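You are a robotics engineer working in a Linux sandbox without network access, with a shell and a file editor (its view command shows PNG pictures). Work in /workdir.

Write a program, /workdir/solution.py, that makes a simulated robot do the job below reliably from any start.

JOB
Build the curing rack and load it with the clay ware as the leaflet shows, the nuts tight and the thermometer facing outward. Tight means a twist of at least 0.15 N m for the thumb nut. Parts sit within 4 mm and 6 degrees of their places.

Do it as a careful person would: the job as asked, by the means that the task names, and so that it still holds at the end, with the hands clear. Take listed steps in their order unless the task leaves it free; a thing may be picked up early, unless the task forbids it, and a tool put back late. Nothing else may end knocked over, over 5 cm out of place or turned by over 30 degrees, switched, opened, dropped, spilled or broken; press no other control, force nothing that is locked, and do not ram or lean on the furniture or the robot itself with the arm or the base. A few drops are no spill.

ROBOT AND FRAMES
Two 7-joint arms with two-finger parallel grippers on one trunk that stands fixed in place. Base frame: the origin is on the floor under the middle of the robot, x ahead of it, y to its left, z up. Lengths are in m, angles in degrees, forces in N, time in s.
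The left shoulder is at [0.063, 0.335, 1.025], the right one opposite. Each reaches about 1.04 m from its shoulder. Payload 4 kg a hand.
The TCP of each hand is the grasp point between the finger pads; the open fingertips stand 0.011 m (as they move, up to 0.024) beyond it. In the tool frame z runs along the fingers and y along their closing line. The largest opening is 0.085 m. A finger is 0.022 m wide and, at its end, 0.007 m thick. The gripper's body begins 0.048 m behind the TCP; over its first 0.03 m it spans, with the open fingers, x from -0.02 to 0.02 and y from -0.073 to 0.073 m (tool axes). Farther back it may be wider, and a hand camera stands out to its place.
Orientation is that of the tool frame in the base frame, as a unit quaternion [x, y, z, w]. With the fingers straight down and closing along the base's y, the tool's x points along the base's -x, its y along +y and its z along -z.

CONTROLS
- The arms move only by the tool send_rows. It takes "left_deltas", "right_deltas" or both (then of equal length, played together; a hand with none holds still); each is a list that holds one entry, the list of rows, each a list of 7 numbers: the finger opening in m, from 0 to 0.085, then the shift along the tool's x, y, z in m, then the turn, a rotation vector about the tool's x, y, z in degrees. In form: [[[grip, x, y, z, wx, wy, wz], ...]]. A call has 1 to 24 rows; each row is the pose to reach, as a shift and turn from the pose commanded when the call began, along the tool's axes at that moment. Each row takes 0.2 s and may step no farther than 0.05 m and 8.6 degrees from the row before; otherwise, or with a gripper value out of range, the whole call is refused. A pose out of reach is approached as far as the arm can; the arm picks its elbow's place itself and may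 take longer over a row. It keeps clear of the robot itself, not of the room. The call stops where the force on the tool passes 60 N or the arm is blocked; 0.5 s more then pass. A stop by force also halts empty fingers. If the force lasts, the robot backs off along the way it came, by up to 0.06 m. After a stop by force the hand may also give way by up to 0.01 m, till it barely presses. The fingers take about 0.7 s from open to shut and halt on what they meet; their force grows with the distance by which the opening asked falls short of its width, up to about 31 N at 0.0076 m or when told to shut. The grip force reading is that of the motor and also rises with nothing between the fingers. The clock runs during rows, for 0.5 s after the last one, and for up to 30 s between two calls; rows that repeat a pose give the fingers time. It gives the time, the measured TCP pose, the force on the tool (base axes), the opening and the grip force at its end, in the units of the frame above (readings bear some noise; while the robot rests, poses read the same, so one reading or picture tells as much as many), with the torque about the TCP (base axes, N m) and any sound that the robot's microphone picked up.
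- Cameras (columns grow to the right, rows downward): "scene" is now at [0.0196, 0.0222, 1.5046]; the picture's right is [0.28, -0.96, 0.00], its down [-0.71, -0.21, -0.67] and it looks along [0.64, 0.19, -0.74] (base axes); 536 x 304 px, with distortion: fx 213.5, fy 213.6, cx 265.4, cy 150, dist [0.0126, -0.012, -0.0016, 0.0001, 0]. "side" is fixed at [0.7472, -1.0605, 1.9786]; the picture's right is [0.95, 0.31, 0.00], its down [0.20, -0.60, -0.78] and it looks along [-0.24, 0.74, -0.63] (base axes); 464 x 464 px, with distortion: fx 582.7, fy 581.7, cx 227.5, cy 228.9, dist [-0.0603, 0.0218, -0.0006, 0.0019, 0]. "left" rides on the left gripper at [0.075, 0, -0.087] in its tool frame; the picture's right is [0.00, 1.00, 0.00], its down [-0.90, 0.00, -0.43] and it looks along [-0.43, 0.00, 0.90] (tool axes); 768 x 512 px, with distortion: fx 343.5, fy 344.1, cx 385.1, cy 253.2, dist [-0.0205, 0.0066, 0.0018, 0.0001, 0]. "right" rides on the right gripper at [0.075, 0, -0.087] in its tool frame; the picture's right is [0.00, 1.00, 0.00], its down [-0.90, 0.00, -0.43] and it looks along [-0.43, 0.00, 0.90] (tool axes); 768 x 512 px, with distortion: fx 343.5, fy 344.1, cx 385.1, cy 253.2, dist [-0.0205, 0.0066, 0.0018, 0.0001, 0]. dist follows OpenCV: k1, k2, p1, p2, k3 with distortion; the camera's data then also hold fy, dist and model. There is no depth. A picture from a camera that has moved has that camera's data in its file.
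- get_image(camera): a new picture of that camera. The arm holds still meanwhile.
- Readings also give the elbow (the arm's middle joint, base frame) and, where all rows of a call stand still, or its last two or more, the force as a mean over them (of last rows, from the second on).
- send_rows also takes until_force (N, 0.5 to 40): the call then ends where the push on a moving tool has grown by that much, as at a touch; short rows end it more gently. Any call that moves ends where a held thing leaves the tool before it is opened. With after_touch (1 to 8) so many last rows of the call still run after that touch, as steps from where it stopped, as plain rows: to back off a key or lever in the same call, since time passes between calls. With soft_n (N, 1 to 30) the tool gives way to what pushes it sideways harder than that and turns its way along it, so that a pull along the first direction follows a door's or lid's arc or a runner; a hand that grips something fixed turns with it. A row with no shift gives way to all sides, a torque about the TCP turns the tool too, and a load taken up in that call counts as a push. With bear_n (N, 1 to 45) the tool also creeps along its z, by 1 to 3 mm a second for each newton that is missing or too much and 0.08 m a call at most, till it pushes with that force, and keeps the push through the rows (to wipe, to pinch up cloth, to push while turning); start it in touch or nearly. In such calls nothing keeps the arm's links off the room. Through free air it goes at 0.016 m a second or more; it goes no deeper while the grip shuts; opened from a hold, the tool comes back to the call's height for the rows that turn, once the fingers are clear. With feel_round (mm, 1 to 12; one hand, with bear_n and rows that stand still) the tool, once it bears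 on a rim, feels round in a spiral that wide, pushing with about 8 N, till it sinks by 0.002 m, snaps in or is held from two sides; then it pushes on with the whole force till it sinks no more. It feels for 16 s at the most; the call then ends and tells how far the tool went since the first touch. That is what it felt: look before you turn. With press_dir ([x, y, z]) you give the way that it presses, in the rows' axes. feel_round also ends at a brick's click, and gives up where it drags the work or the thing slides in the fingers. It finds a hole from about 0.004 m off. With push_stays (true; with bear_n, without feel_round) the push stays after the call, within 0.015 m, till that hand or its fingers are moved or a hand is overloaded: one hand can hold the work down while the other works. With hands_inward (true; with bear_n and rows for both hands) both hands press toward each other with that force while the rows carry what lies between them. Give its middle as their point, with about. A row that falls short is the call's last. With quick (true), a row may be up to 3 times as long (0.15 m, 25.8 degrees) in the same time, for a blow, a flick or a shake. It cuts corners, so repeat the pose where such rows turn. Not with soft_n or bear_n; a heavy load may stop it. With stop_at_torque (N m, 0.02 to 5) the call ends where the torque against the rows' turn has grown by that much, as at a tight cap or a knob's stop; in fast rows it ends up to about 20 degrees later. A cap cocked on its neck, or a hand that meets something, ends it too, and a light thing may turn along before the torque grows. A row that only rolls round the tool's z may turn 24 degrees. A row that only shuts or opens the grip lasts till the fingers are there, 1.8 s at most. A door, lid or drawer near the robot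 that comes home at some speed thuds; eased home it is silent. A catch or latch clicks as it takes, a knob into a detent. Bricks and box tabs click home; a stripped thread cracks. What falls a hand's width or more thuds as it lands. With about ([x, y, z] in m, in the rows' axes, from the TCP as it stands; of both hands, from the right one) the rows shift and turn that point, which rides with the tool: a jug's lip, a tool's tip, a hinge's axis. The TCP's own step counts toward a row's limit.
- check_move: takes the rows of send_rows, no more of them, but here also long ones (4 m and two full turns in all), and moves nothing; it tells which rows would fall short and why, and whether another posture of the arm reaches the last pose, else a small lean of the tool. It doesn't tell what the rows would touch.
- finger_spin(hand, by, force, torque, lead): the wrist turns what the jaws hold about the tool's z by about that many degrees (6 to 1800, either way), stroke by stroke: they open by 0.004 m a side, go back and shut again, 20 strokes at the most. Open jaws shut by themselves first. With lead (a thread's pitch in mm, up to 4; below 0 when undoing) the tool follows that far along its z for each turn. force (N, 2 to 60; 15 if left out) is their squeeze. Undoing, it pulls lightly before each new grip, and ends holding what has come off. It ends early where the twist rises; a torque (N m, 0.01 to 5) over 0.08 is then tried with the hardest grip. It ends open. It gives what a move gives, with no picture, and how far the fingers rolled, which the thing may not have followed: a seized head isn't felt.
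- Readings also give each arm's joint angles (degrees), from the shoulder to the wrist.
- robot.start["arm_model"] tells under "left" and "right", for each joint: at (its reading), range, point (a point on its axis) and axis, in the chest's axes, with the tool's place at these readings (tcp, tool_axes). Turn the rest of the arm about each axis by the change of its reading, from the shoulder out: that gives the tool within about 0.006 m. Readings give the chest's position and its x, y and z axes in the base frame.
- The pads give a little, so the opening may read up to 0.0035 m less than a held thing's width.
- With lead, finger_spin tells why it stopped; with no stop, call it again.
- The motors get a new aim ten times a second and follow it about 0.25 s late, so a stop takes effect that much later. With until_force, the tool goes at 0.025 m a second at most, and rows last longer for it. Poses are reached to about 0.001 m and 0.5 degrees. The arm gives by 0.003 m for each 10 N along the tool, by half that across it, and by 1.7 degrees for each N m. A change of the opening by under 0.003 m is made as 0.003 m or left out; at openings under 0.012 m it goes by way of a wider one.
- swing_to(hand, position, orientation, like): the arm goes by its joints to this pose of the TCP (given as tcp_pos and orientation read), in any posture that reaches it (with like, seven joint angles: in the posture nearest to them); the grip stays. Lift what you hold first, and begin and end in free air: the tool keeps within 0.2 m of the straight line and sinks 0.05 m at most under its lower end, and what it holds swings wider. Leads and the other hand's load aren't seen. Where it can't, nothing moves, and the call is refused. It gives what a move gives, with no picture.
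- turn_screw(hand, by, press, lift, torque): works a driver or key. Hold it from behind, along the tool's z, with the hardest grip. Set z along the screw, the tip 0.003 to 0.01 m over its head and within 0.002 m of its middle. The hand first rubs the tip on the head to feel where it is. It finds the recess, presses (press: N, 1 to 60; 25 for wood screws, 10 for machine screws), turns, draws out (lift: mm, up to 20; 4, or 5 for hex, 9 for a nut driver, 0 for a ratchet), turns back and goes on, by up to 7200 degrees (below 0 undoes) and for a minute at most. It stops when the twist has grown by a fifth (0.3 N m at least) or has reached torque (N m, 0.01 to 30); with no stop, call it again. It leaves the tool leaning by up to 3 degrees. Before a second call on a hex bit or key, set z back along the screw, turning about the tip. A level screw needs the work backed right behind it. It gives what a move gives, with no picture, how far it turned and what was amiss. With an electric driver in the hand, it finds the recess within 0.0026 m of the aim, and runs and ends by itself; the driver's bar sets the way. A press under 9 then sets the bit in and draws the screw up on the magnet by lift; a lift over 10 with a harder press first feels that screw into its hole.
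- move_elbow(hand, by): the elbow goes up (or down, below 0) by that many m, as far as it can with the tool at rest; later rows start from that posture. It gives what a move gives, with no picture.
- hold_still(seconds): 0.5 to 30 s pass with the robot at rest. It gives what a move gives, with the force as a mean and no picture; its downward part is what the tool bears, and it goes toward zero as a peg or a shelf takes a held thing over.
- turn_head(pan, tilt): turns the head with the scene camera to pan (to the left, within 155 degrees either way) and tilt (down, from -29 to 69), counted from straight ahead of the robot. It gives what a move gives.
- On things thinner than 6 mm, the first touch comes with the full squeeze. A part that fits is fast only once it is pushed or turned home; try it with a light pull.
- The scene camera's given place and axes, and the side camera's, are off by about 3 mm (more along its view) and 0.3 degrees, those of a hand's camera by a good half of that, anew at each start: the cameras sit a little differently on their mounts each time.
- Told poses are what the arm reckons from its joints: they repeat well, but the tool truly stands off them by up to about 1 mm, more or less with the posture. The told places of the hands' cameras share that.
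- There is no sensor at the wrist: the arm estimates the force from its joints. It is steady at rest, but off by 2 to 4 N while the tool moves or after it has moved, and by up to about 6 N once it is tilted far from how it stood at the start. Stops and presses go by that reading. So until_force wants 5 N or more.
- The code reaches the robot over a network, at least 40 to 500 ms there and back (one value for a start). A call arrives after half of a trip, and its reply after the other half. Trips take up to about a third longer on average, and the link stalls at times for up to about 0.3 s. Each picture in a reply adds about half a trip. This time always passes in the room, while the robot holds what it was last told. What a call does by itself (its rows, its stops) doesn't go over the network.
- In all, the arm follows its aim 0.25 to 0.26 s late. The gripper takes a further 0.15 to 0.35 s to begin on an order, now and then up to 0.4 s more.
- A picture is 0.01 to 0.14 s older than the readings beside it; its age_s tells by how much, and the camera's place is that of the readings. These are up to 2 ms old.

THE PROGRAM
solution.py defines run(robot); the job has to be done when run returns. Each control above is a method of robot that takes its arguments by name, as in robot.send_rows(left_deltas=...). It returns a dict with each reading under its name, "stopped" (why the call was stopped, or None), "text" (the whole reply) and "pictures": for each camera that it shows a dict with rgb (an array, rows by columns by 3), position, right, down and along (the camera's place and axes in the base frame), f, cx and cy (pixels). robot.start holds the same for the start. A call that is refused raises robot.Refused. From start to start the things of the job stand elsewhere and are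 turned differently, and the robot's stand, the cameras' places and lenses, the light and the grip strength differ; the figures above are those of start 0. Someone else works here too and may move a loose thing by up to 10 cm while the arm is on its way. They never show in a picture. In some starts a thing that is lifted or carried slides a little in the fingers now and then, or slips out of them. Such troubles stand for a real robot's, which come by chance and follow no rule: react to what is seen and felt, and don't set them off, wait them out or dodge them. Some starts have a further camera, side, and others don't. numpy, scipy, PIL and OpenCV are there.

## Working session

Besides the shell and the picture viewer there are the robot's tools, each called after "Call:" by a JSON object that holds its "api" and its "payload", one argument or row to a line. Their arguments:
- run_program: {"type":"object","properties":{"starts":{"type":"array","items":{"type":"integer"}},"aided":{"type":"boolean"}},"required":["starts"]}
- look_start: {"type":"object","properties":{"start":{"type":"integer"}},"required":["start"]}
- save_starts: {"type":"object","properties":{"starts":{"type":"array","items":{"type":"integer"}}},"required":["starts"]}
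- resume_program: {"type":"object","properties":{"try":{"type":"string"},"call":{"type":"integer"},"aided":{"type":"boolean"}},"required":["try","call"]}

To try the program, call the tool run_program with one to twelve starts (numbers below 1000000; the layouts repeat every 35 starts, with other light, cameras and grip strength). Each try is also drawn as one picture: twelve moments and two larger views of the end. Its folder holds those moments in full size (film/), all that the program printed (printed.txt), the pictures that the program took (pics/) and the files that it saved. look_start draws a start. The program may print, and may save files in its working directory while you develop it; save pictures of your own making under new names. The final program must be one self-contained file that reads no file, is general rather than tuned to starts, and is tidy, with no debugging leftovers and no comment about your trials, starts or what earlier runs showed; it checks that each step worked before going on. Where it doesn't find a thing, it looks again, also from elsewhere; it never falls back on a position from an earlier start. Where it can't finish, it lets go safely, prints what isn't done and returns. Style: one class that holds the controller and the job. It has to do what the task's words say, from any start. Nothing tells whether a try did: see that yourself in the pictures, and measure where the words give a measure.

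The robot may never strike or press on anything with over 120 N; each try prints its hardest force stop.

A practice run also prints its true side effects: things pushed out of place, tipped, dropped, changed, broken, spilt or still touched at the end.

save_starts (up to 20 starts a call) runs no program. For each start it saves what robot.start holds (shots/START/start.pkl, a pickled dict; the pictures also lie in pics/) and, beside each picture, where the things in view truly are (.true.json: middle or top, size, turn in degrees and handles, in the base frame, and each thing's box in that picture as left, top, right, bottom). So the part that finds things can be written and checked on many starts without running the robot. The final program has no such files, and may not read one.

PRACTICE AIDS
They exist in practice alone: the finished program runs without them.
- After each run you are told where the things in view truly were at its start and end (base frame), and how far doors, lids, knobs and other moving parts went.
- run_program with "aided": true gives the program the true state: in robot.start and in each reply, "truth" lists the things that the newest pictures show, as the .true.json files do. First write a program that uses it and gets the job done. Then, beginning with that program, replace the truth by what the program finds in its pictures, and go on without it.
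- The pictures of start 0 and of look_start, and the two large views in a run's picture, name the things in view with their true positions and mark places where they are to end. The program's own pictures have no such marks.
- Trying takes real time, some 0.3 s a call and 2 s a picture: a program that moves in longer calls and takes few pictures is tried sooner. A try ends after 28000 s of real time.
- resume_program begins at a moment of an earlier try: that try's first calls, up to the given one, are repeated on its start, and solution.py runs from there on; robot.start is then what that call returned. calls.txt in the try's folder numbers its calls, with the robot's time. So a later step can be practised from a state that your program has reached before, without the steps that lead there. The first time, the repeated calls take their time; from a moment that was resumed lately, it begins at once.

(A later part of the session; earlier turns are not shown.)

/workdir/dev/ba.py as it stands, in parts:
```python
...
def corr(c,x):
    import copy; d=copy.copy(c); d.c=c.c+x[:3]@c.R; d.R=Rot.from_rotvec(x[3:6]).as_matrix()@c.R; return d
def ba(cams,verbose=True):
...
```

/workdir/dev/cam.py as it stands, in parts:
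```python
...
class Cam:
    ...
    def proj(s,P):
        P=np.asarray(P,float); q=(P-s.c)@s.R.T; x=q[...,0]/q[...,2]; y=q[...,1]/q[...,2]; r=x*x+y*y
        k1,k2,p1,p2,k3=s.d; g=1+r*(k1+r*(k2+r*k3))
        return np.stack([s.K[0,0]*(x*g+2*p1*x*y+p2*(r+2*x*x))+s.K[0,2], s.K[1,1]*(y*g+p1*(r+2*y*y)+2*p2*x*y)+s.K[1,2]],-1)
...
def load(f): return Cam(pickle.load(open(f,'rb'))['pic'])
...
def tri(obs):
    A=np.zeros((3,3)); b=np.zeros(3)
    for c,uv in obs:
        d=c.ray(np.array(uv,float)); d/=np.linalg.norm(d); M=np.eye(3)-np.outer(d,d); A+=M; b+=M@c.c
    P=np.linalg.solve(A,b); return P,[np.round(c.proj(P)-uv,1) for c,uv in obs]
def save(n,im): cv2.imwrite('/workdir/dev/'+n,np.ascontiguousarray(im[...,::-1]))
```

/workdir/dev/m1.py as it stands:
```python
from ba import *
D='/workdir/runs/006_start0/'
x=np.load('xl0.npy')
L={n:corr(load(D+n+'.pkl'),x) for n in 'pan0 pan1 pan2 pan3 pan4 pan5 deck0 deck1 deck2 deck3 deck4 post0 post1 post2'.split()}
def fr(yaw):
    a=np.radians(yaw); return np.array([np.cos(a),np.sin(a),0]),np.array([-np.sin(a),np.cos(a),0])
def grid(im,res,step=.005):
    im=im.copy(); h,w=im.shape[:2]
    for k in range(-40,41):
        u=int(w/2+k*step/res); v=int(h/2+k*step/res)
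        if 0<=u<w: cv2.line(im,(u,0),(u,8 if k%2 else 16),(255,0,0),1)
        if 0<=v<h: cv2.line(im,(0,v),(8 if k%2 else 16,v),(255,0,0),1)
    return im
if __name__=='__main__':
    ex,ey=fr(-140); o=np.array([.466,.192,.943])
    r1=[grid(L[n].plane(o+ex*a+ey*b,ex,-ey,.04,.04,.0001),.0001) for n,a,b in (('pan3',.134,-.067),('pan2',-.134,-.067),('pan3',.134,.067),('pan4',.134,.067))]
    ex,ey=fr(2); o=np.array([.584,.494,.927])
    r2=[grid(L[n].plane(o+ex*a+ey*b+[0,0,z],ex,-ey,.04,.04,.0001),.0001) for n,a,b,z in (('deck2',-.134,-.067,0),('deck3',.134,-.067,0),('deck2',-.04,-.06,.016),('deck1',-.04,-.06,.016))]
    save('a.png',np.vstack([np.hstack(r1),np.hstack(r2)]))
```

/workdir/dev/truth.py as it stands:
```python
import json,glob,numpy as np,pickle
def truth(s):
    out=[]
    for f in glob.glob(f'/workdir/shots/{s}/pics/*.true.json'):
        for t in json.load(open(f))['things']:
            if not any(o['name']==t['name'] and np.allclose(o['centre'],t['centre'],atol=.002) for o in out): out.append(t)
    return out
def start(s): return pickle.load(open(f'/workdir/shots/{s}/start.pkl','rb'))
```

View /workdir/dev/a.png

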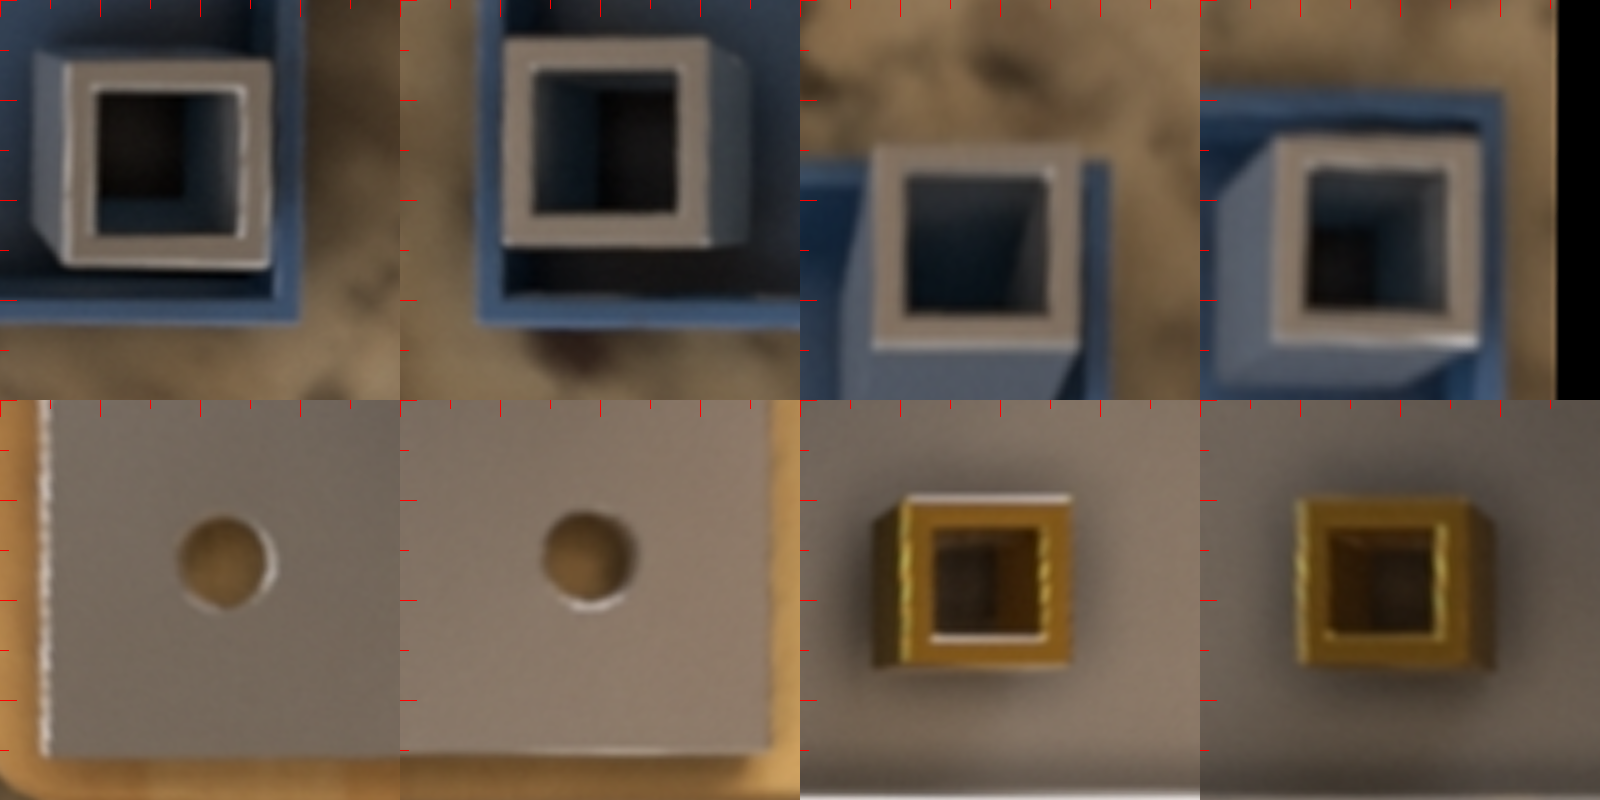

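```bash
cd /workdir/dev; cat > ef.py <<'E'
from cam import *
def circ(c,r,n=32,a0=0,a1=2*np.pi):
    a=a0+(np.arange(n)+.5)*(a1-a0)/n
    return np.asarray(c)+r*np.c_[np.cos(a),np.sin(a),0*a], np.c_[-np.sin(a),np.cos(a),0*a]
def seg(a,b,n,m=.12):
    a=np.asarray(a,float);b=np.asarray(b,float); t=np.linspace(m,1-m,n)[:,None]
    return a+t*(b-a), np.tile((b-a)/np.linalg.norm(b-a),(n,1))
def rect(c,w,h,n=5,m=.18):
    c=np.asarray(c,float); K=[c+[sx*w/2,sy*h/2,0] for sx,sy in((1,-1),(1,1),(-1,1),(-1,-1))]
    return cat([seg(K[i],K[(i+1)%4],n,m) for i in range(4)])
def cat(L): return np.vstack([l[0] for l in L]),np.vstack([l[1] for l in L])
def place(PT,x,y,yaw,z=0):
    c,s=np.cos(yaw),np.sin(yaw); R=np.array([[c,-s,0],[s,c,0],[0,0,1]])
    return PT[0]@R.T+[x,y,z],PT[1]@R.T
def fmask(c):
    m=np.ones((512,768),bool); m[290:,:290]=0; m[290:,480:]=0; m[460:]=0; return m
def search(c,P,T,rng):
    uv=c.proj(P); t=c.proj(P+T*1e-4)-uv; t/=np.linalg.norm(t,axis=1)[:,None]+1e-12; n=np.c_[t[:,1],-t[:,0]]
    s=np.arange(-rng-1,rng+1.01,.5)
    if not hasattr(c,'f'): c.f=cv2.GaussianBlur(c.rgb.astype(np.float32),(0,0),.6); c.m=fmask(c)
    pr=0
    for k in (-1,0,1):
        q=(uv[:,None]+s[None,:,None]*n[:,None]+k*t[:,None]).astype(np.float32)
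        pr=pr+cv2.remap(c.f,q[...,0],q[...,1],cv2.INTER_LINEAR)/3
    g=np.linalg.norm(pr[:,2:]-pr[:,:-2],axis=2); s=s[1:-1]
    pk=(g[:,1:-1]>=g[:,2:])&(g[:,1:-1]>g[:,:-2])
    k=np.argmax(pk*np.sqrt(g[:,1:-1])*np.exp(-.5*(s[1:-1]/rng)**2*2),1)+1; i=np.arange(len(P))
    a,b,d=g[i,k-1],g[i,k],g[i,k+1]; off=s[k]+.25*(a-d)/np.minimum(a-2*b+d,-1e-6)
    u=np.clip(uv.round().astype(int),0,[767,511])
    ok=(b>3)&pk.any(1)&(uv[:,0]>5)&(uv[:,0]<762)&(uv[:,1]>5)&c.m[u[:,1],u[:,0]]
    return uv+off[:,None]*n,n,ok
def fit(cams,model,x0,rngs=(5,3,2,2),sc=.001):
    x=np.array(x0,float)
    for rng in rngs:
        O=[search(c,*model(x,c),rng) for c in cams]
        def res(x): return np.concatenate([((c.proj(model(x,c)[0])-q)*n).sum(1)[ok] for c,(q,n,ok) in zip(cams,O)])
        r=least_squares(res,x,loss='cauchy',f_scale=rng/5,x_scale=sc,diff_step=None); x=r.x
    print('n',len(r.fun),'med',np.median(abs(r.fun)).round(3)); return x
def draw(c,P,z=3,box=None):
    uv=c.proj(P)
    if box is None: box=np.clip([uv[:,0].min()-15,uv[:,1].min()-15,uv[:,0].max()+15,uv[:,1].max()+15],0,[767,511,767,511]).astype(int)
    im=cv2.resize(c.rgb[box[1]:box[3],box[0]:box[2]],None,fx=z,fy=z,interpolation=cv2.INTER_CUBIC)
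    for p in (uv-box[:2]+.5)*z-.5: cv2.circle(im,tuple(np.round(p).astype(int)),1,(0,255,0),-1)
    return im
def tile(ims,n,rot=True):
    h=max(i.shape[0] for i in ims); w=max(i.shape[1] for i in ims)
    ims=[np.pad(i[::-1,::-1] if rot else i,((0,h-i.shape[0]),(0,w-i.shape[1]),(0,0))) for i in ims]
    while len(ims)%n: ims.append(ims[0]*0)
    return np.vstack([np.hstack(ims[i:i+n]) for i in range(0,len(ims),n)])
E
cat > m2.py <<'E'
from m1 import *; from ef import *
np.set_printoptions(precision=2,suppress=True,linewidth=150)
pans=[L['pan%d'%i] for i in range(6)]
S=[(1,1),(1,-1),(-1,1),(-1,-1)]
def socks(x,c): return place(cat([rect([a*x[3],b*x[4],x[5]],w,w) for a,b in S for w in x[6:8]]),*x[:3])
x=fit(pans,socks,[.466,.192,np.radians(-140),.132,.0645,.943,.0148,.0208]); print('sock',x*1000,np.degrees(x[2])); px=x[:3]
def rings(x,c): return place(cat([circ([x[2*i],x[2*i+1],x[6]],r) for i in range(3) for r in x[7:9]]),*px)
x=fit(pans,rings,[-.078,0,0,0,.078,0,.923,.026,.030]); print('rings',x*1000)
def rim(x,c): return place(rect([x[0],x[1],x[2]],x[3],x[4],20,.1),*px)
x=fit(pans[:5],rim,[0,0,.928,.3,.165]); print('rim',x*1000)
dk=[L[n] for n in 'deck0 deck1 deck2 deck3 post0 post1'.split()]
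def holes(x,c): return place(cat([circ([a*x[3],b*x[4],x[5]],x[6],16) for a,b in S]),*x[:3])
x=fit(dk,holes,[.584,.494,np.radians(2),.132,.0645,.927,.0045]); print('holes',x*1000,np.degrees(x[2])); dx=x[:3]
def rings(x,c): return place(cat([circ([x[2*i],x[2*i+1],x[6]],r) for i in range(3) for r in x[7:9]]),*dx)
x=fit(dk,rings,[-.08,0,0,0,.08,0,.933,.021,.025]); print('rings',x*1000)
def br(x,c): return place(cat([rect(x[:3],w,w) for w in x[3:5]]),*dx)
x=fit(dk,br,[-.0405,-.057,.943,.0108,.0168]); print('brass',x*1000)
def vents(x,c): return place(cat([circ([a*x[0],y,x[3]],x[4],12) for a in (-1,1) for y in x[1:3]]),*dx)
x=fit(dk,vents,[.04,.022,.052,.927,.0035]); print('vents',x*1000)
def out(x,c): return place(cat([seg([a*x[0],b*.03,.927],[a*x[0],b*.0825,.927],8) for a,b in S]+[seg([a*.085,b*x[1],.927],[a*.15,b*x[1],.927],8) for a,b in S]),*dx)
x=fit(dk,out,[.15,.0825]); print('out',x*1000)
def loc(P):
    c,s=np.cos(dx[2]),np.sin(dx[2]); d=P-[dx[0],dx[1],0]; return np.array([c*d[0]+s*d[1],-s*d[0]+c*d[1],d[2]])*1000
f=lambda x,y:np.array((767-x%768,511-y%512))
for nm,ob in dict(tabtop=[('deck1',f(872,218)),('deck0',f(199,248)),('deck2',f(240,724))],tabtop2=[('deck1',f(837,293)),('deck0',f(192,303)),('deck2',f(226,797))],
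   lip=[('deck1',f(956,433)),('deck0',f(274,380)),('deck2',f(380,957))],lip2=[('deck0',f(292,189)),('deck2',f(381,641)),('post0',f(268,1341))],
   stud=[('post0',f(457,1169)),('post1',f(1226,1261)),('deck0',f(421,65))],shoulder=[('post0',f(468,1199)),('post1',f(1233,1286)),('deck0',f(430,87))],
   holder=[('post0',f(454,1296)),('deck1',f(1204,109)),('deck3',f(1062+0,589))][:2]).items():
    P,e=tri([(L[n],u) for n,u in ob]); print(nm,loc(P),e)
E
python3 m2.py
```

```text
n 632 med 0.249
sock [  467.17   191.97 -2450.96   132.05    63.09   942.87    14.24    20.93] -140.4294508952485
n 874 med 0.443
rings [-79.54  -0.08   0.12   0.02  79.49  -0.2  924.08  28.12  28.12]
n 241 med 0.219
rim [ -0.01  -0.07 928.63 300.64 165.39]
n 186 med 0.291
holes [584.54 493.95  36.98 131.86  63.01 928.52   4.34] 2.118596219064
n 809 med 0.383
rings [-79.91  -0.19  -0.05  -0.18  80.02  -0.06 933.36  22.28  26.01]
n 138 med 0.304
brass [-41.58 -57.73 941.28  10.72  17.29]
n 254 med 0.152
vents [ 41.97  21.84  49.8  928.47   3.62]
n 185 med 0.323
out [151.16  82.64]
tabtop [-154.82   23.98  946.27] [array([-0.5, -4.2]), array([-0.1, -0. ]), array([0.4, 4.7])]
tabtop2 [-147.17  -22.7   958.61] [array([ 2.1, -0.8]), array([-0.3,  1.4]), array([-1.1, -1.6])]
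lip [-84.48 -80.67 942.28] [array([-0.2, -0.1]), array([ 0.2, -0.1]), array([-0.1,  0.2])]
lip2 [-83.3   81.14 941.09] [array([1.6, 0.5]), array([-1.6, -1.3]), array([-0.7,  0.3])]
stud [  24.66  124.76 1034.23] [array([-0.8,  0.3]), array([1.3, 0. ]), array([-0.2, -0.2])]
shoulder [  31.51  119.11 1020.35] [array([0.1, 0.2]), array([-1.4,  0.6]), array([ 0.9, -0.6])]
holder [ 36.48 115.18 944.02] [array([-0.3,  0.1]), array([ 0.3, -0.1])]
```

```bash
cd /workdir/dev; python3 -c "
from truth import *
from cam import *
for s in range(0,37,2):
  st=start(s); print(s,st['left_joint angles'],st['right_joint angles'])
a=start(2)['pictures']['right']['rgb']; b=start(0)['pictures']['right']['rgb']
g=lambda a:(255*(a[270:,90:700]/255.)**.5).astype(np.uint8)
save('a.png',cv2.resize(np.vstack([g(a),g(b)]),None,fx=2.5,fy=2.5,interpolation=cv2.INTER_CUBIC))
"
```

```text
0 [31.6, 2.9, 0.3, 77.1, 0.0, 99.9, 148.7] [-31.2, 4.4, 12.1, 86.5, -0.9, 89.2, -136.7]
2 [-37.1, 17.8, -76.4, 75.6, 17.5, 99.5, 144.5] [32.2, 6.6, -2.1, 70.1, 0.2, 103.3, 145.7]
4 [22.9, 7.0, -14.0, 77.2, 1.7, 96.1, 143.4] [-42.0, 11.0, -69.2, 77.3, 10.4, 98.6, 154.7]
6 [-0.7, 19.3, -41.3, 72.4, 12.9, 92.6, 141.6] [-47.0, 20.7, -86.9, 85.5, 20.8, 93.1, 141.4]
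8 [25.8, 6.3, -9.1, 70.7, 1.0, 103.1, 145.3] [73.6, -6.8, 41.6, 81.0, 4.5, 104.2, 148.4]
10 [9.8, 5.2, -25.9, 81.0, 2.3, 94.3, 144.8] [-10.9, 12.9, -41.7, 75.2, 8.5, 95.0, 150.6]
12 [32.6, 6.0, -1.2, 72.1, 0.2, 101.9, 146.2] [40.8, -1.1, 12.8, 77.0, 0.3, 104.0, 152.1]
14 [42.8, 13.4, 2.8, 75.8, -0.7, 90.9, 139.9] [104.4, -22.3, 63.0, 76.4, 21.5, 112.7, 145.4]
16 [36.2, 9.9, -1.3, 71.1, 0.1, 99.2, 142.6] [-28.2, 5.0, 20.6, 77.6, -1.7, 97.8, -131.6]
18 [26.5, 25.8, -16.6, 55.0, 7.3, 100.0, 139.8] [108.7, -18.9, 73.4, 85.4, 18.3, 99.6, 147.0]
20 [31.3, 28.3, -9.5, 39.5, 4.8, 112.4, 142.1] [107.2, -32.1, 71.6, 85.6, 31.2, 103.4, 149.3]
22 [39.0, 10.5, 1.3, 72.0, -0.2, 97.5, 142.3] [-39.1, 4.4, 20.1, 86.6, -1.5, 89.1, -120.8]
24 [34.7, 8.7, -2.2, 74.3, 0.3, 97.0, 143.2] [-49.0, 20.8, -90.2, 80.7, 21.1, 98.8, 141.8]
26 [7.8, 18.1, -28.9, 71.9, 8.6, 92.2, 144.9] [-46.9, 21.1, -89.3, 79.4, 21.4, 99.6, 141.3]
28 [33.0, 30.0, -11.4, 42.6, 5.9, 107.9, 138.9] [80.4, -12.9, 42.2, 79.2, 9.2, 110.2, 144.3]
30 [35.1, 13.5, -7.4, 75.8, 1.7, 90.8, 137.7] [99.2, -15.2, 69.2, 75.5, 15.1, 109.4, 154.3]
32 [23.1, 9.1, -16.5, 75.6, 2.6, 95.6, 140.9] [-26.9, 4.9, 21.3, 77.3, -1.9, 98.0, -132.2]
34 [18.1, 20.5, -19.6, 67.1, 6.8, 93.5, 143.8] [86.8, -6.6, 52.7, 77.4, 5.5, 106.4, 147.3]
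36 [4.4, 17.6, -32.2, 72.9, 9.2, 92.1, 145.0] [102.0, -10.3, 78.4, 81.0, 10.3, 100.8, 158.2]
```

View /workdir/dev/a.png

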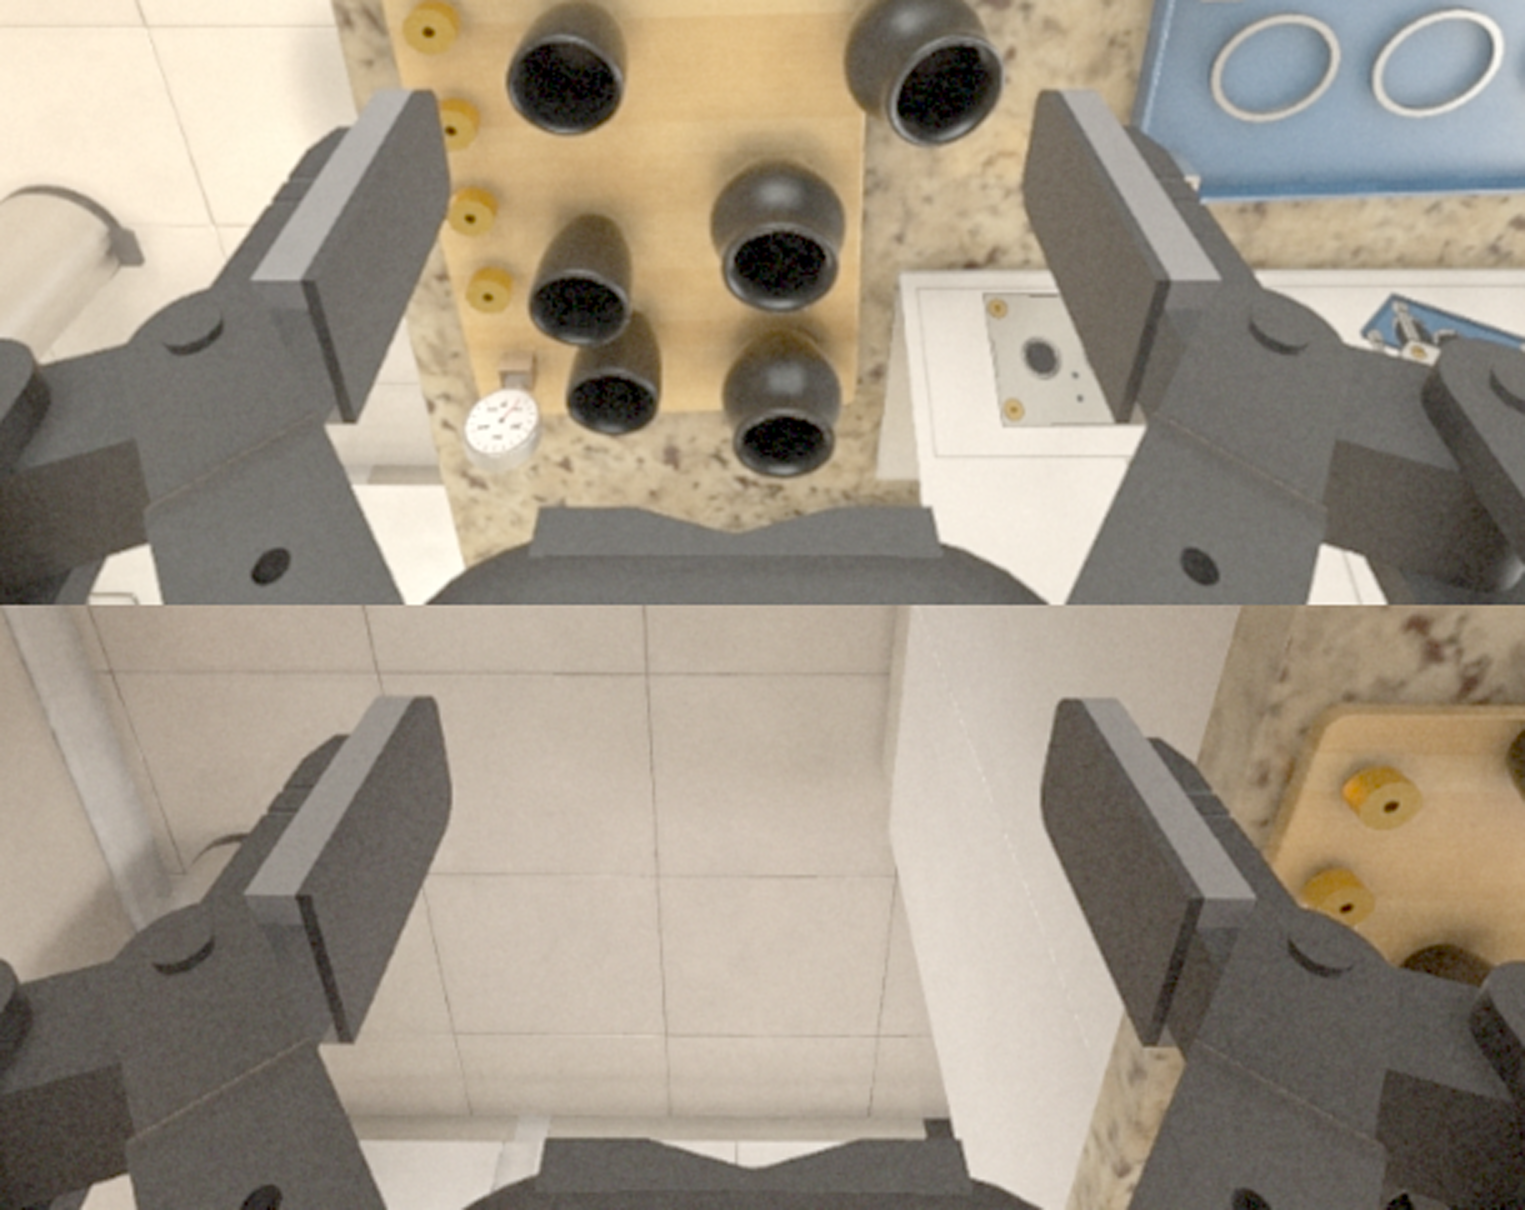

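```bash
cd /workdir; cat > dev/base.py <<'E'
import numpy as np, cv2, json, pickle
from scipy.spatial.transform import Rotation as Rot
np.set_printoptions(precision=4,suppress=True,linewidth=170)
def Rz(a): return Rot.from_euler('z',a,degrees=True).as_matrix()
def down(yaw=0., pitch=0., roll=0.):
    R0=np.diag([-1.,1.,-1.])
    return Rz(yaw)@Rot.from_euler('y',-pitch,degrees=True).as_matrix()@Rot.from_euler('x',roll,degrees=True).as_matrix()@R0
SIDE={'left':1,'right':-1}
def ik(h,p,R):
    s=SIDE[h]; S=np.array([.06,.33*s,1.025]); W=np.array(p)-.3095*R[:,2]-S
    d=np.linalg.norm(W); b=np.arctan2(W[1],W[0]); A,Bb=.4208,.3143
    c=(d*d-A*A-Bb*Bb)/(2*A*Bb); j4=np.arccos(np.clip(c,-1,1))
    j2=np.arccos(W[2]/d)-np.arctan2(Bb*np.sin(j4),A+Bb*np.cos(j4))
    F=Rot.from_euler('ZY',[b,j2+j4]).as_matrix()
    e=Rot.from_matrix(F.T@R).as_euler('ZYZ',degrees=True)
    w=lambda a:(a+180)%360-180
    return np.array([-s*np.degrees(b),np.degrees(j2),0,np.degrees(j4),s*e[0],e[1],w(s*(e[2]+180))]),d
class B:
    def __init__(s,robot):
        s.r=robot; s.last=robot.start; s.grip={'left':.085,'right':.085}; s.n=0
    def pose(s,h): return np.array(s.last[h+'_tcp_pos']),Rot.from_quat(s.last[h+'_orientation']).as_matrix()
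    def show(s,h,tag=''):
        l=s.last; print(tag,'t',l['clock'],l[h+'_tcp_pos'],'F',l[h+'_ft_force'],'T',l[h+'_ft_torque'],'w',l[h+'_width'],l[h+'_gripper_force'],l['stopped'] or '',{k:v for k,v in l.items() if not k.startswith(('left','right','chest','head','text','truth','pictures','clock','stopped'))} or '')
    def go(s,h,p,R=None,grip=None,step=.045,rstep=8,hold=1,**kw):
        if grip is not None: s.grip[h]=grip
        while True:
            p0,R0=s.pose(h)
            if R is None: R=R0
            d=R0.T@(np.array(p)-p0); w=Rot.from_matrix(R0.T@R).as_rotvec(degrees=True)
            n=int(max(1,np.ceil(np.linalg.norm(d)/step),np.ceil(np.linalg.norm(w)/rstep)))
            m=min(n,24-hold)
            rows=[[s.grip[h],*(d*k/n),*(w*k/n)] for k in range(1,m+1)]
            if m==n: rows+= [rows[-1]]*hold
            s.last=s.r.send_rows(**{h+'_deltas':[[list(map(float,r)) for r in rows]]},**kw)
            if m==n or s.last['stopped']: return s.last
    def jaw(s,h,w,n=3):
        s.grip[h]=w; s.last=s.r.send_rows(**{h+'_deltas':[[[w,0,0,0,0,0,0]]*n]}); return s.last
    def swing(s,h,p,R):
        q,_=ik(h,p,R)
        s.last=s.r.swing_to(hand=h,position=list(map(float,p)),orientation=list(map(float,Rot.from_matrix(R).as_quat())),like=list(map(float,q)))
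    def pic(s,c,name):
        r=s.r.get_image(camera=c); p=r['pictures'][c]
        pickle.dump({'pic':p,'r':{k:v for k,v in r.items() if k!='pictures'},'last':{k:v for k,v in s.last.items() if k!='pictures'}},open(name+'.pkl','wb'))
        return r
    def truth(s,name,c='scene'):
        return [t for t in s.r.get_image(camera=c)['truth'] if name in t['name']]
E
cat dev/base.py > solution.py; cat >> solution.py <<'E'
def run(robot):
    b=B(robot)
    for h in ('left','right'):
        s=SIDE[h]
        p=np.array([.36,.33*s,1.14]); b.swing(h,p,down(45*s))
        print(h,b.last['clock'],b.last[h+'_joint angles'],ik(h,*b.pose(h))[0].round(0))
    for h in ('left','right'):
        s=SIDE[h]; k=0
        for y,yaw,z,pt in ((.2,20,1.12,0),(.2,70,1.08,0),(.2,120,1.04,0),(.2,180,1.08,-15),(.18,230,1.04,0),(.16,280,1.06,10),(.16,280,1.12,-10)):
            p=np.array([.33,y*s,z]); R=down(yaw*s,pt); b.go(h,p,R,hold=2); r=b.pic(h,f'{h}{k}'); k+=1
            P,Q=b.pose(h); c=r['pictures'][h]
            if c['f']: print(h,b.last['clock'],b.last[h+'_joint angles'],ik(h,P,Q)[0].round(0),((P-p)*1000).round(1),(Q.T@(c['position']-P)*1000).round(1))
        b.go(h,[.33,.4*s,1.14],down(180))
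E
```

```text
(no output)
```

Call:
{"api": "run_program", "payload": {
  "starts": [2,14]
}}

```text
start 2: the program ran to its end; ended at 57 s after 32 calls; force stops 0; side effects: none; picture: runs/007_start2/film.png
truly, at the start (base frame, m): blue oven pan middle [0.514, 0.23, 0.929], turned 92.0 degrees; upper deck middle [0.599, 0.5, 0.941], turned 2.0 degrees; square post middle [0.479, 0.621, 0.979], turned -88.0 degrees; square post middle [0.549, 0.623, 0.979], turned -88.0 degrees; square post middle [0.619, 0.626, 0.979], turned -88.0 degrees; square post middle [0.688, 0.629, 0.979], turned -88.0 degrees; little clay pot middle [0.493, -0.046, 0.951], turned 95.0 degrees; clay beaker middle [0.492, -0.208, 0.951], turned -88.0 degrees; little clay pot middle [0.592, -0.11, 0.955], turned -88.0 degrees; clay beaker middle [0.628, -0.213, 0.951], turned 6.0 degrees; little clay pot middle [0.723, -0.105, 0.955], turned 20.0 degrees; clay beaker middle [0.7, -0.2, 0.951], turned -88.0 degrees; oven thermometer middle [0.729, -0.265, 0.958], turned -88.0 degrees; thumb nut middle [0.485, -0.279, 0.932], turned -88.0 degrees; thumb nut middle [0.543, -0.277, 0.932], turned -88.0 degrees; thumb nut middle [0.601, -0.275, 0.932], turned -88.0 degrees
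truly, at the end (base frame, m): blue oven pan middle [0.514, 0.23, 0.929], turned 92.0 degrees; upper deck middle [0.599, 0.5, 0.941], turned 2.0 degrees; square post middle [0.479, 0.621, 0.979], turned -88.0 degrees; square post middle [0.549, 0.623, 0.979], turned -88.0 degrees; square post middle [0.619, 0.626, 0.979], turned -88.0 degrees; square post middle [0.688, 0.629, 0.979], turned -88.0 degrees; little clay pot middle [0.493, -0.046, 0.951], turned 95.0 degrees; clay beaker middle [0.492, -0.208, 0.951], turned -88.0 degrees; little clay pot middle [0.592, -0.11, 0.955], turned -88.0 degrees; clay beaker middle [0.628, -0.213, 0.951], turned 6.0 degrees; little clay pot middle [0.723, -0.105, 0.955], turned 20.0 degrees; clay beaker middle [0.7, -0.2, 0.951], turned -88.0 degrees; oven thermometer middle [0.729, -0.265, 0.958], turned -88.0 degrees; thumb nut middle [0.485, -0.279, 0.932], turned -88.0 degrees; thumb nut middle [0.543, -0.277, 0.932], turned -88.0 degrees; thumb nut middle [0.601, -0.275, 0.932], turned -88.0 degrees
left 4.3 [-17.1, -1.4, -16.3, 90.6, -0.3, 91.0, 135.6] [  0.  -2.   0.  91.   0.  91. 135.]
right 6.8 [13.3, -2.3, 13.0, 91.4, 0.6, 90.9, 134.5] [ -0.  -2.   0.  91.   0.  91. 135.]
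left 8.8 [-4.3, -1.7, -28.4, 94.3, -0.8, 86.8, 136.1] [ 26.  -2.   0.  95.   0.  87. 134.] [0.1 0.3 0.2] [ 74.3  -0.1 -87.5]
left 12.0 [-4.1, -0.4, -28.9, 100.7, -0.4, 80.1, 85.4] [ 26.  -1.   0. 101.  -0.  80.  85.] [-0.7 -0.1 -0.2] [ 74.5  -0.5 -87.7]
left 15.2 [-2.9, 1.0, -28.8, 106.8, 0.8, 72.3, 34.0] [ 26.   0.   0. 108.   0.  72.  34.] [0.6 0.1 0.6] [ 75.1  -0.4 -87.8]
left 18.6 [-13.0, -13.4, -35.2, 110.9, -2.1, 66.0, -22.1] [ 34. -11.   0. 112.   9.  67. -37.] [-0.5  0.6 -0.1] [ 75.8  -0.  -87.2]
left 21.8 [-15.6, 3.7, -46.8, 105.4, 2.9, 72.2, -81.9] [ 29.   1.   0. 107.   0.  72. -79.] [-0.2 -0.4 -0.5] [ 75.9   0.5 -87.4]
left 25.0 [-18.5, -1.7, -40.7, 105.9, -10.1, 70.5, -119.1] [  24.   -2.    0.  107.   -9.   70. -121.] [ 0.3 -0.4  0.9] [ 75.1   0.6 -87.6]
left 27.4 [-4.4, 10.3, -51.5, 86.6, 13.5, 95.1, -146.9] [  39.    6.    0.   88.    7.   94. -138.] [ 0.   0.4 -0.7] [ 75.4   0.8 -87.4]
right 34.0 [25.0, -2.1, -0.2, 95.0, -0.2, 87.0, 134.9] [ 25.  -2.   0.  95.  -0.  87. 135.] [-0.5  0.   0.3] [ 74.3  -0.4 -87. ]
right 37.2 [23.6, -1.1, -1.9, 101.4, 0.0, 79.8, 84.4] [ 26.  -1.   0. 101.  -0.  80.  84.] [ 0.3  0.3 -0.1] [ 74.6   0.3 -87. ]
right 40.4 [22.7, 0.0, -2.9, 107.8, 0.3, 71.9, 34.3] [ 26.  -0.   0. 108.   0.  72.  34.] [ 1.  -0.6  0.1] [ 75.1   0.3 -86.8]
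right 43.9 [18.7, -10.8, -12.1, 111.3, 5.9, 66.5, -32.5] [ 35. -11.   0. 112.   9.  67. -37.] [-0.5  0.   0.2] [ 75.5   0.2 -86.6]
right 47.1 [14.8, 2.0, -14.7, 106.0, 0.7, 72.3, -79.8] [ 29.   2.   0. 106.   0.  72. -79.] [ 0.2  0.5 -0.6] [ 75.7   0.2 -87.3]
right 50.4 [11.5, -2.3, -11.5, 107.1, -9.6, 69.9, -120.1] [  24.   -3.    0.  107.   -9.   70. -121.] [-0.5 -0.5  0.3] [ 75.6  -0.9 -87. ]
right 52.9 [21.5, 6.9, -19.4, 86.7, 8.5, 94.5, -141.0] [  38.    6.    0.   87.    6.   94. -139.] [0.8 0.2 0.7] [ 75.5  -0.6 -87. ]

start 14: the program ran to its end; ended at 52 s after 32 calls; force stops 0; side effects: none; picture: runs/007_start14/film.png
truly, at the start (base frame, m): blue oven pan middle [0.536, 0.012, 0.929], turned -96.0 degrees; upper deck middle [0.615, 0.302, 0.941], turned 2.0 degrees; square post middle [0.495, 0.422, 0.979], turned -88.0 degrees; square post middle [0.565, 0.425, 0.979], turned -88.0 degrees; square post middle [0.635, 0.428, 0.979], turned -88.0 degrees; square post middle [0.705, 0.431, 0.979], turned -88.0 degrees; little clay pot middle [0.487, -0.319, 0.955], turned -87.0 degrees; clay beaker middle [0.491, -0.413, 0.951], turned -87.0 degrees; little clay pot middle [0.59, -0.248, 0.951], turned 17.0 degrees; clay beaker middle [0.612, -0.357, 0.951], turned 172.0 degrees; little clay pot middle [0.694, -0.31, 0.955], turned -87.0 degrees; clay beaker middle [0.699, -0.404, 0.951], turned -87.0 degrees; oven thermometer middle [0.729, -0.468, 0.958], turned -87.0 degrees; thumb nut middle [0.484, -0.484, 0.932], turned -87.0 degrees; thumb nut middle [0.542, -0.482, 0.932], turned -87.0 degrees; thumb nut middle [0.6, -0.479, 0.932], turned -87.0 degrees
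truly, at the end (base frame, m): blue oven pan middle [0.536, 0.012, 0.929], turned -96.0 degrees; upper deck middle [0.615, 0.302, 0.941], turned 2.0 degrees; square post middle [0.495, 0.422, 0.979], turned -88.0 degrees; square post middle [0.565, 0.425, 0.979], turned -88.0 degrees; square post middle [0.635, 0.428, 0.979], turned -88.0 degrees; square post middle [0.705, 0.431, 0.979], turned -88.0 degrees; little clay pot middle [0.487, -0.319, 0.955], turned -87.0 degrees; clay beaker middle [0.491, -0.413, 0.951], turned -87.0 degrees; little clay pot middle [0.59, -0.248, 0.951], turned 17.0 degrees; clay beaker middle [0.612, -0.357, 0.951], turned 172.0 degrees; little clay pot middle [0.694, -0.31, 0.955], turned -87.0 degrees; clay beaker middle [0.699, -0.404, 0.951], turned -87.0 degrees; oven thermometer middle [0.729, -0.468, 0.958], turned -87.0 degrees; thumb nut middle [0.484, -0.484, 0.932], turned -87.0 degrees; thumb nut middle [0.542, -0.482, 0.932], turned -87.0 degrees; thumb nut middle [0.6, -0.479, 0.932], turned -87.0 degrees
left 2.7 [8.6, -2.3, 8.6, 91.5, 0.2, 90.7, 134.8] [ -0.  -2.   0.  91.  -0.  91. 135.]
right 8.2 [4.6, -2.2, 4.3, 91.5, 0.4, 90.6, 135.0] [  0.  -2.   0.  91.   0.  91. 135.]
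left 10.1 [20.7, -1.9, -4.7, 94.9, 0.0, 87.1, 134.7] [ 26.  -2.   0.  95.   0.  87. 134.] [-1.2 -0.1 -0.4] [ 75.1   0.7 -87.1]
left 12.8 [19.3, -1.0, -5.8, 101.2, -0.2, 80.0, 84.6] [ 26.  -1.   0. 101.  -0.  80.  84.] [0.4 0.4 0.1] [ 75.    0.8 -87.7]
left 15.6 [18.8, 0.0, -6.7, 107.6, 0.1, 72.0, 34.7] [ 26.  -0.   0. 108.   0.  72.  34.] [ 0.6 -0.6  0.7] [ 74.2   0.2 -87.5]
left 18.6 [14.3, -11.0, -15.3, 111.3, 4.7, 66.2, -31.0] [ 34. -11.   0. 112.   9.  67. -37.] [-0.4  0.4 -0.2] [ 74.6  -0.  -87.5]
left 21.4 [10.5, 1.9, -18.7, 106.1, 0.6, 72.0, -79.4] [ 29.   1.   0. 107.  -0.  72. -79.] [ 0.6 -0.1 -0.5] [ 75.   -0.7 -87.3]
left 24.1 [7.7, -2.0, -15.6, 106.7, -9.3, 70.1, -120.7] [  24.   -2.    0.  107.   -9.   70. -122.] [0.2 0.2 0. ] [ 75.3  -0.7 -87.5]
left 26.1 [18.0, 6.8, -23.5, 87.0, 9.0, 94.2, -141.2] [  39.    6.    0.   88.    7.   94. -138.] [0.  0.  0.6] [ 75.2  -0.6 -87.4]
right 31.9 [16.5, -1.7, -8.4, 94.6, -0.4, 87.1, 134.6] [ 26.  -2.   0.  95.  -0.  87. 134.] [0.2 0.2 0.2] [ 75.2   0.2 -87.3]
right 34.6 [15.6, -0.8, -9.6, 101.2, -0.1, 79.8, 85.1] [ 26.  -1.   0. 101.  -0.  80.  85.] [ 0.8  0.  -0.5] [ 75.7   0.4 -87.2]
right 37.4 [15.2, 0.3, -10.1, 107.4, -0.2, 72.3, 34.7] [ 26.   0.   0. 108.  -0.  72.  34.] [-0.2 -0.1  0.5] [ 75.5  -0.3 -87.3]
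right 40.4 [6.2, -11.4, -21.9, 111.2, 3.3, 66.0, -29.1] [ 35. -11.   0. 112.  10.  67. -37.] [-0.5  0.7  0.4] [ 75.2  -0.7 -86.9]
right 43.1 [3.1, 2.5, -26.5, 105.6, 1.1, 72.4, -80.2] [ 29.   2.   0. 106.  -0.  72. -79.] [ 0.3 -0.8 -0.8] [ 74.7  -0.5 -87.1]
right 45.9 [0.2, -2.2, -22.7, 106.7, -9.7, 69.8, -120.1] [  24.   -3.    0.  107.   -9.   70. -122.] [0.4 0.7 0.7] [ 74.8   0.  -86.6]
right 47.9 [11.5, 7.5, -30.8, 86.9, 9.6, 94.4, -142.1] [  38.    6.    0.   88.    6.   94. -138.] [-0.7 -0.3 -0.6] [ 74.8   0.  -87.3]
```

```bash
cd /workdir/dev; cat > c1.py <<'E'
from ba import *
import copy
np.set_printoptions(precision=2,suppress=True,linewidth=150)
for run in ('007_start2','007_start14'):
  for h in ('left','right'):
    D=[pickle.load(open(f'/workdir/runs/{run}/{h}{k}.pkl','rb')) for k in range(7)]
    C=[Cam(d['pic']) for d in D]
    print(run,h); x=ba(C); np.save(f'x_{run}_{h}.npy',x)
    C2=[]; off=[]; ang=[]
    for d,c in zip(D,C):
        R=Rot.from_quat(d['last'][h+'_orientation']).as_matrix(); e=copy.copy(c); e.c=np.array(d['last'][h+'_tcp_pos'])+R@[.075,0,-.0872]; C2.append(e); off.append((c.c-e.c)*1000); ang.append(Rot.from_matrix(c.R@R).as_rotvec(degrees=True))
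    ba(C2); print(np.array(off).T); print(np.array(ang).mean(0),np.array(ang).std(0))
E
python3 c1.py
```

```text
007_start2 left
21 7434 med before 0.5895250988929206 after 0.28208379858426724 [ 0.06 -0.35  2.9 ] [-0.03 -0.1   0.1 ]
21 7433 med before 0.7156489799931762 after 0.2956730620951902 [ 0.48 -0.13  2.85] [-0.07 -0.08  0.41]
[[0.69 0.66 0.44 0.74 0.98 0.54 0.72]
 [0.1  0.31 0.11 0.03 0.36 0.26 0.5 ]
 [0.29 0.51 0.58 0.21 0.2  0.33 0.26]]
[ 19.96  20.01 -88.39] [0.04 0.07 0.03]
007_start2 right
21 9182 med before 1.1266818562880303 after 0.25244146156049396 [ 0.27 -1.2  -2.94] [ 0.13 -0.03  0.09]
21 9180 med before 1.214585794181744 after 0.32660364188220115 [ 0.17 -1.64 -3.22] [ 0.19 -0.04  0.13]
[[ 0.5   0.45  0.33  0.63  0.3   0.83  0.48]
 [-0.64 -0.24 -0.09 -0.22 -0.72 -0.73 -0.6 ]
 [-0.18 -0.24 -0.44 -0.49  0.07 -0.27 -0.15]]
[ 20.02  19.99 -88.35] [0.06 0.07 0.05]
007_start14 left
21 9390 med before 1.0283334383582883 after 0.2436336024725705 [ 0.06  1.37 -0.59] [-0.07  0.09 -0.16]
21 9390 med before 1.158973662455196 after 0.3249110176503507 [-0.21  0.89  0.04] [ 0.03 -0.02  0.11]
[[-0.3  -0.71 -0.58 -0.47 -0.48 -0.72 -0.63]
 [ 0.66  0.3   0.54  0.01  0.44  0.24  0.04]
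 [-0.05  0.53  0.29  0.21  0.06  0.2   0.24]]
[ 19.96  19.96 -88.41] [0.04 0.12 0.04]
007_start14 right
21 8774 med before 0.7911056030345662 after 0.3050063879807965 [-0.82 -0.65  1.39] [-0.03 -0.07  0.13]
21 8773 med before 1.0468695474791616 after 0.3249805661902485 [-0.8  -0.65  1.14] [-0.05 -0.03  0.01]
[[-0.09  0.16  0.04  0.25  0.19  0.05  0.03]
 [ 0.23  0.84  0.6   0.66  0.61  0.33  0.25]
 [ 0.13 -0.04  0.13 -0.29 -0.12 -0.51  0.09]]
[ 19.99  20.   -88.38] [0.11 0.08 0.05]
```

```bash
cd /workdir/dev; cat > c2.py <<'E'
from ba import *; from ef import *; import ef, copy
np.set_printoptions(precision=2,suppress=True,linewidth=150)
ef.fmask=lambda c: np.ones((512,768),bool)
# nominal mount: rows right, down, along in tool axes
a=np.arctan2(.4307,.9025); MR=np.array([[0,1,0],[-np.cos(a),0,-np.sin(a)],[-np.sin(a),0,np.cos(a)]]); MP=np.array([.075,0,-.0872])
def intool(c):
    e=copy.copy(c); e.R=MR.copy(); e.c=MP.copy(); return e
G=[]
for run in ('007_start2','007_start14'):
  for h in ('left','right'):
    G.append((np.load(f'x_{run}_{h}.npy'),[intool(load(f'/workdir/runs/{run}/{h}{k}.pkl')) for k in range(7)]))
G.append((np.load('xl0.npy'),[intool(load(f'/workdir/runs/006_start0/pan{k}.pkl')) for k in (0,4)]))
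if __name__=='__main__':
    x,C=G[1]; c=corr(C[0],x); m=np.max([k.rgb for k in C],0)
    im=cv2.resize((255*(m[285:,170:400]/255.)**.5).astype(np.uint8),None,fx=5,fy=5,interpolation=cv2.INTER_CUBIC)
    for p in [(sx*.011,y,z) for sx in (1,-1) for y in (-.0425,-.0495) for z in (.011,-.0265)]+[(.02,-.02,-.048),(.02,0,-.048)]:
        u=(c.proj(np.array(p))-[170,285]+.5)*5-.5; cv2.circle(im,tuple(u.round().astype(int)),3,(255,0,0),-1)
    save('a.png',im)
E
python3 c2.py
```

```text
(no output)
```

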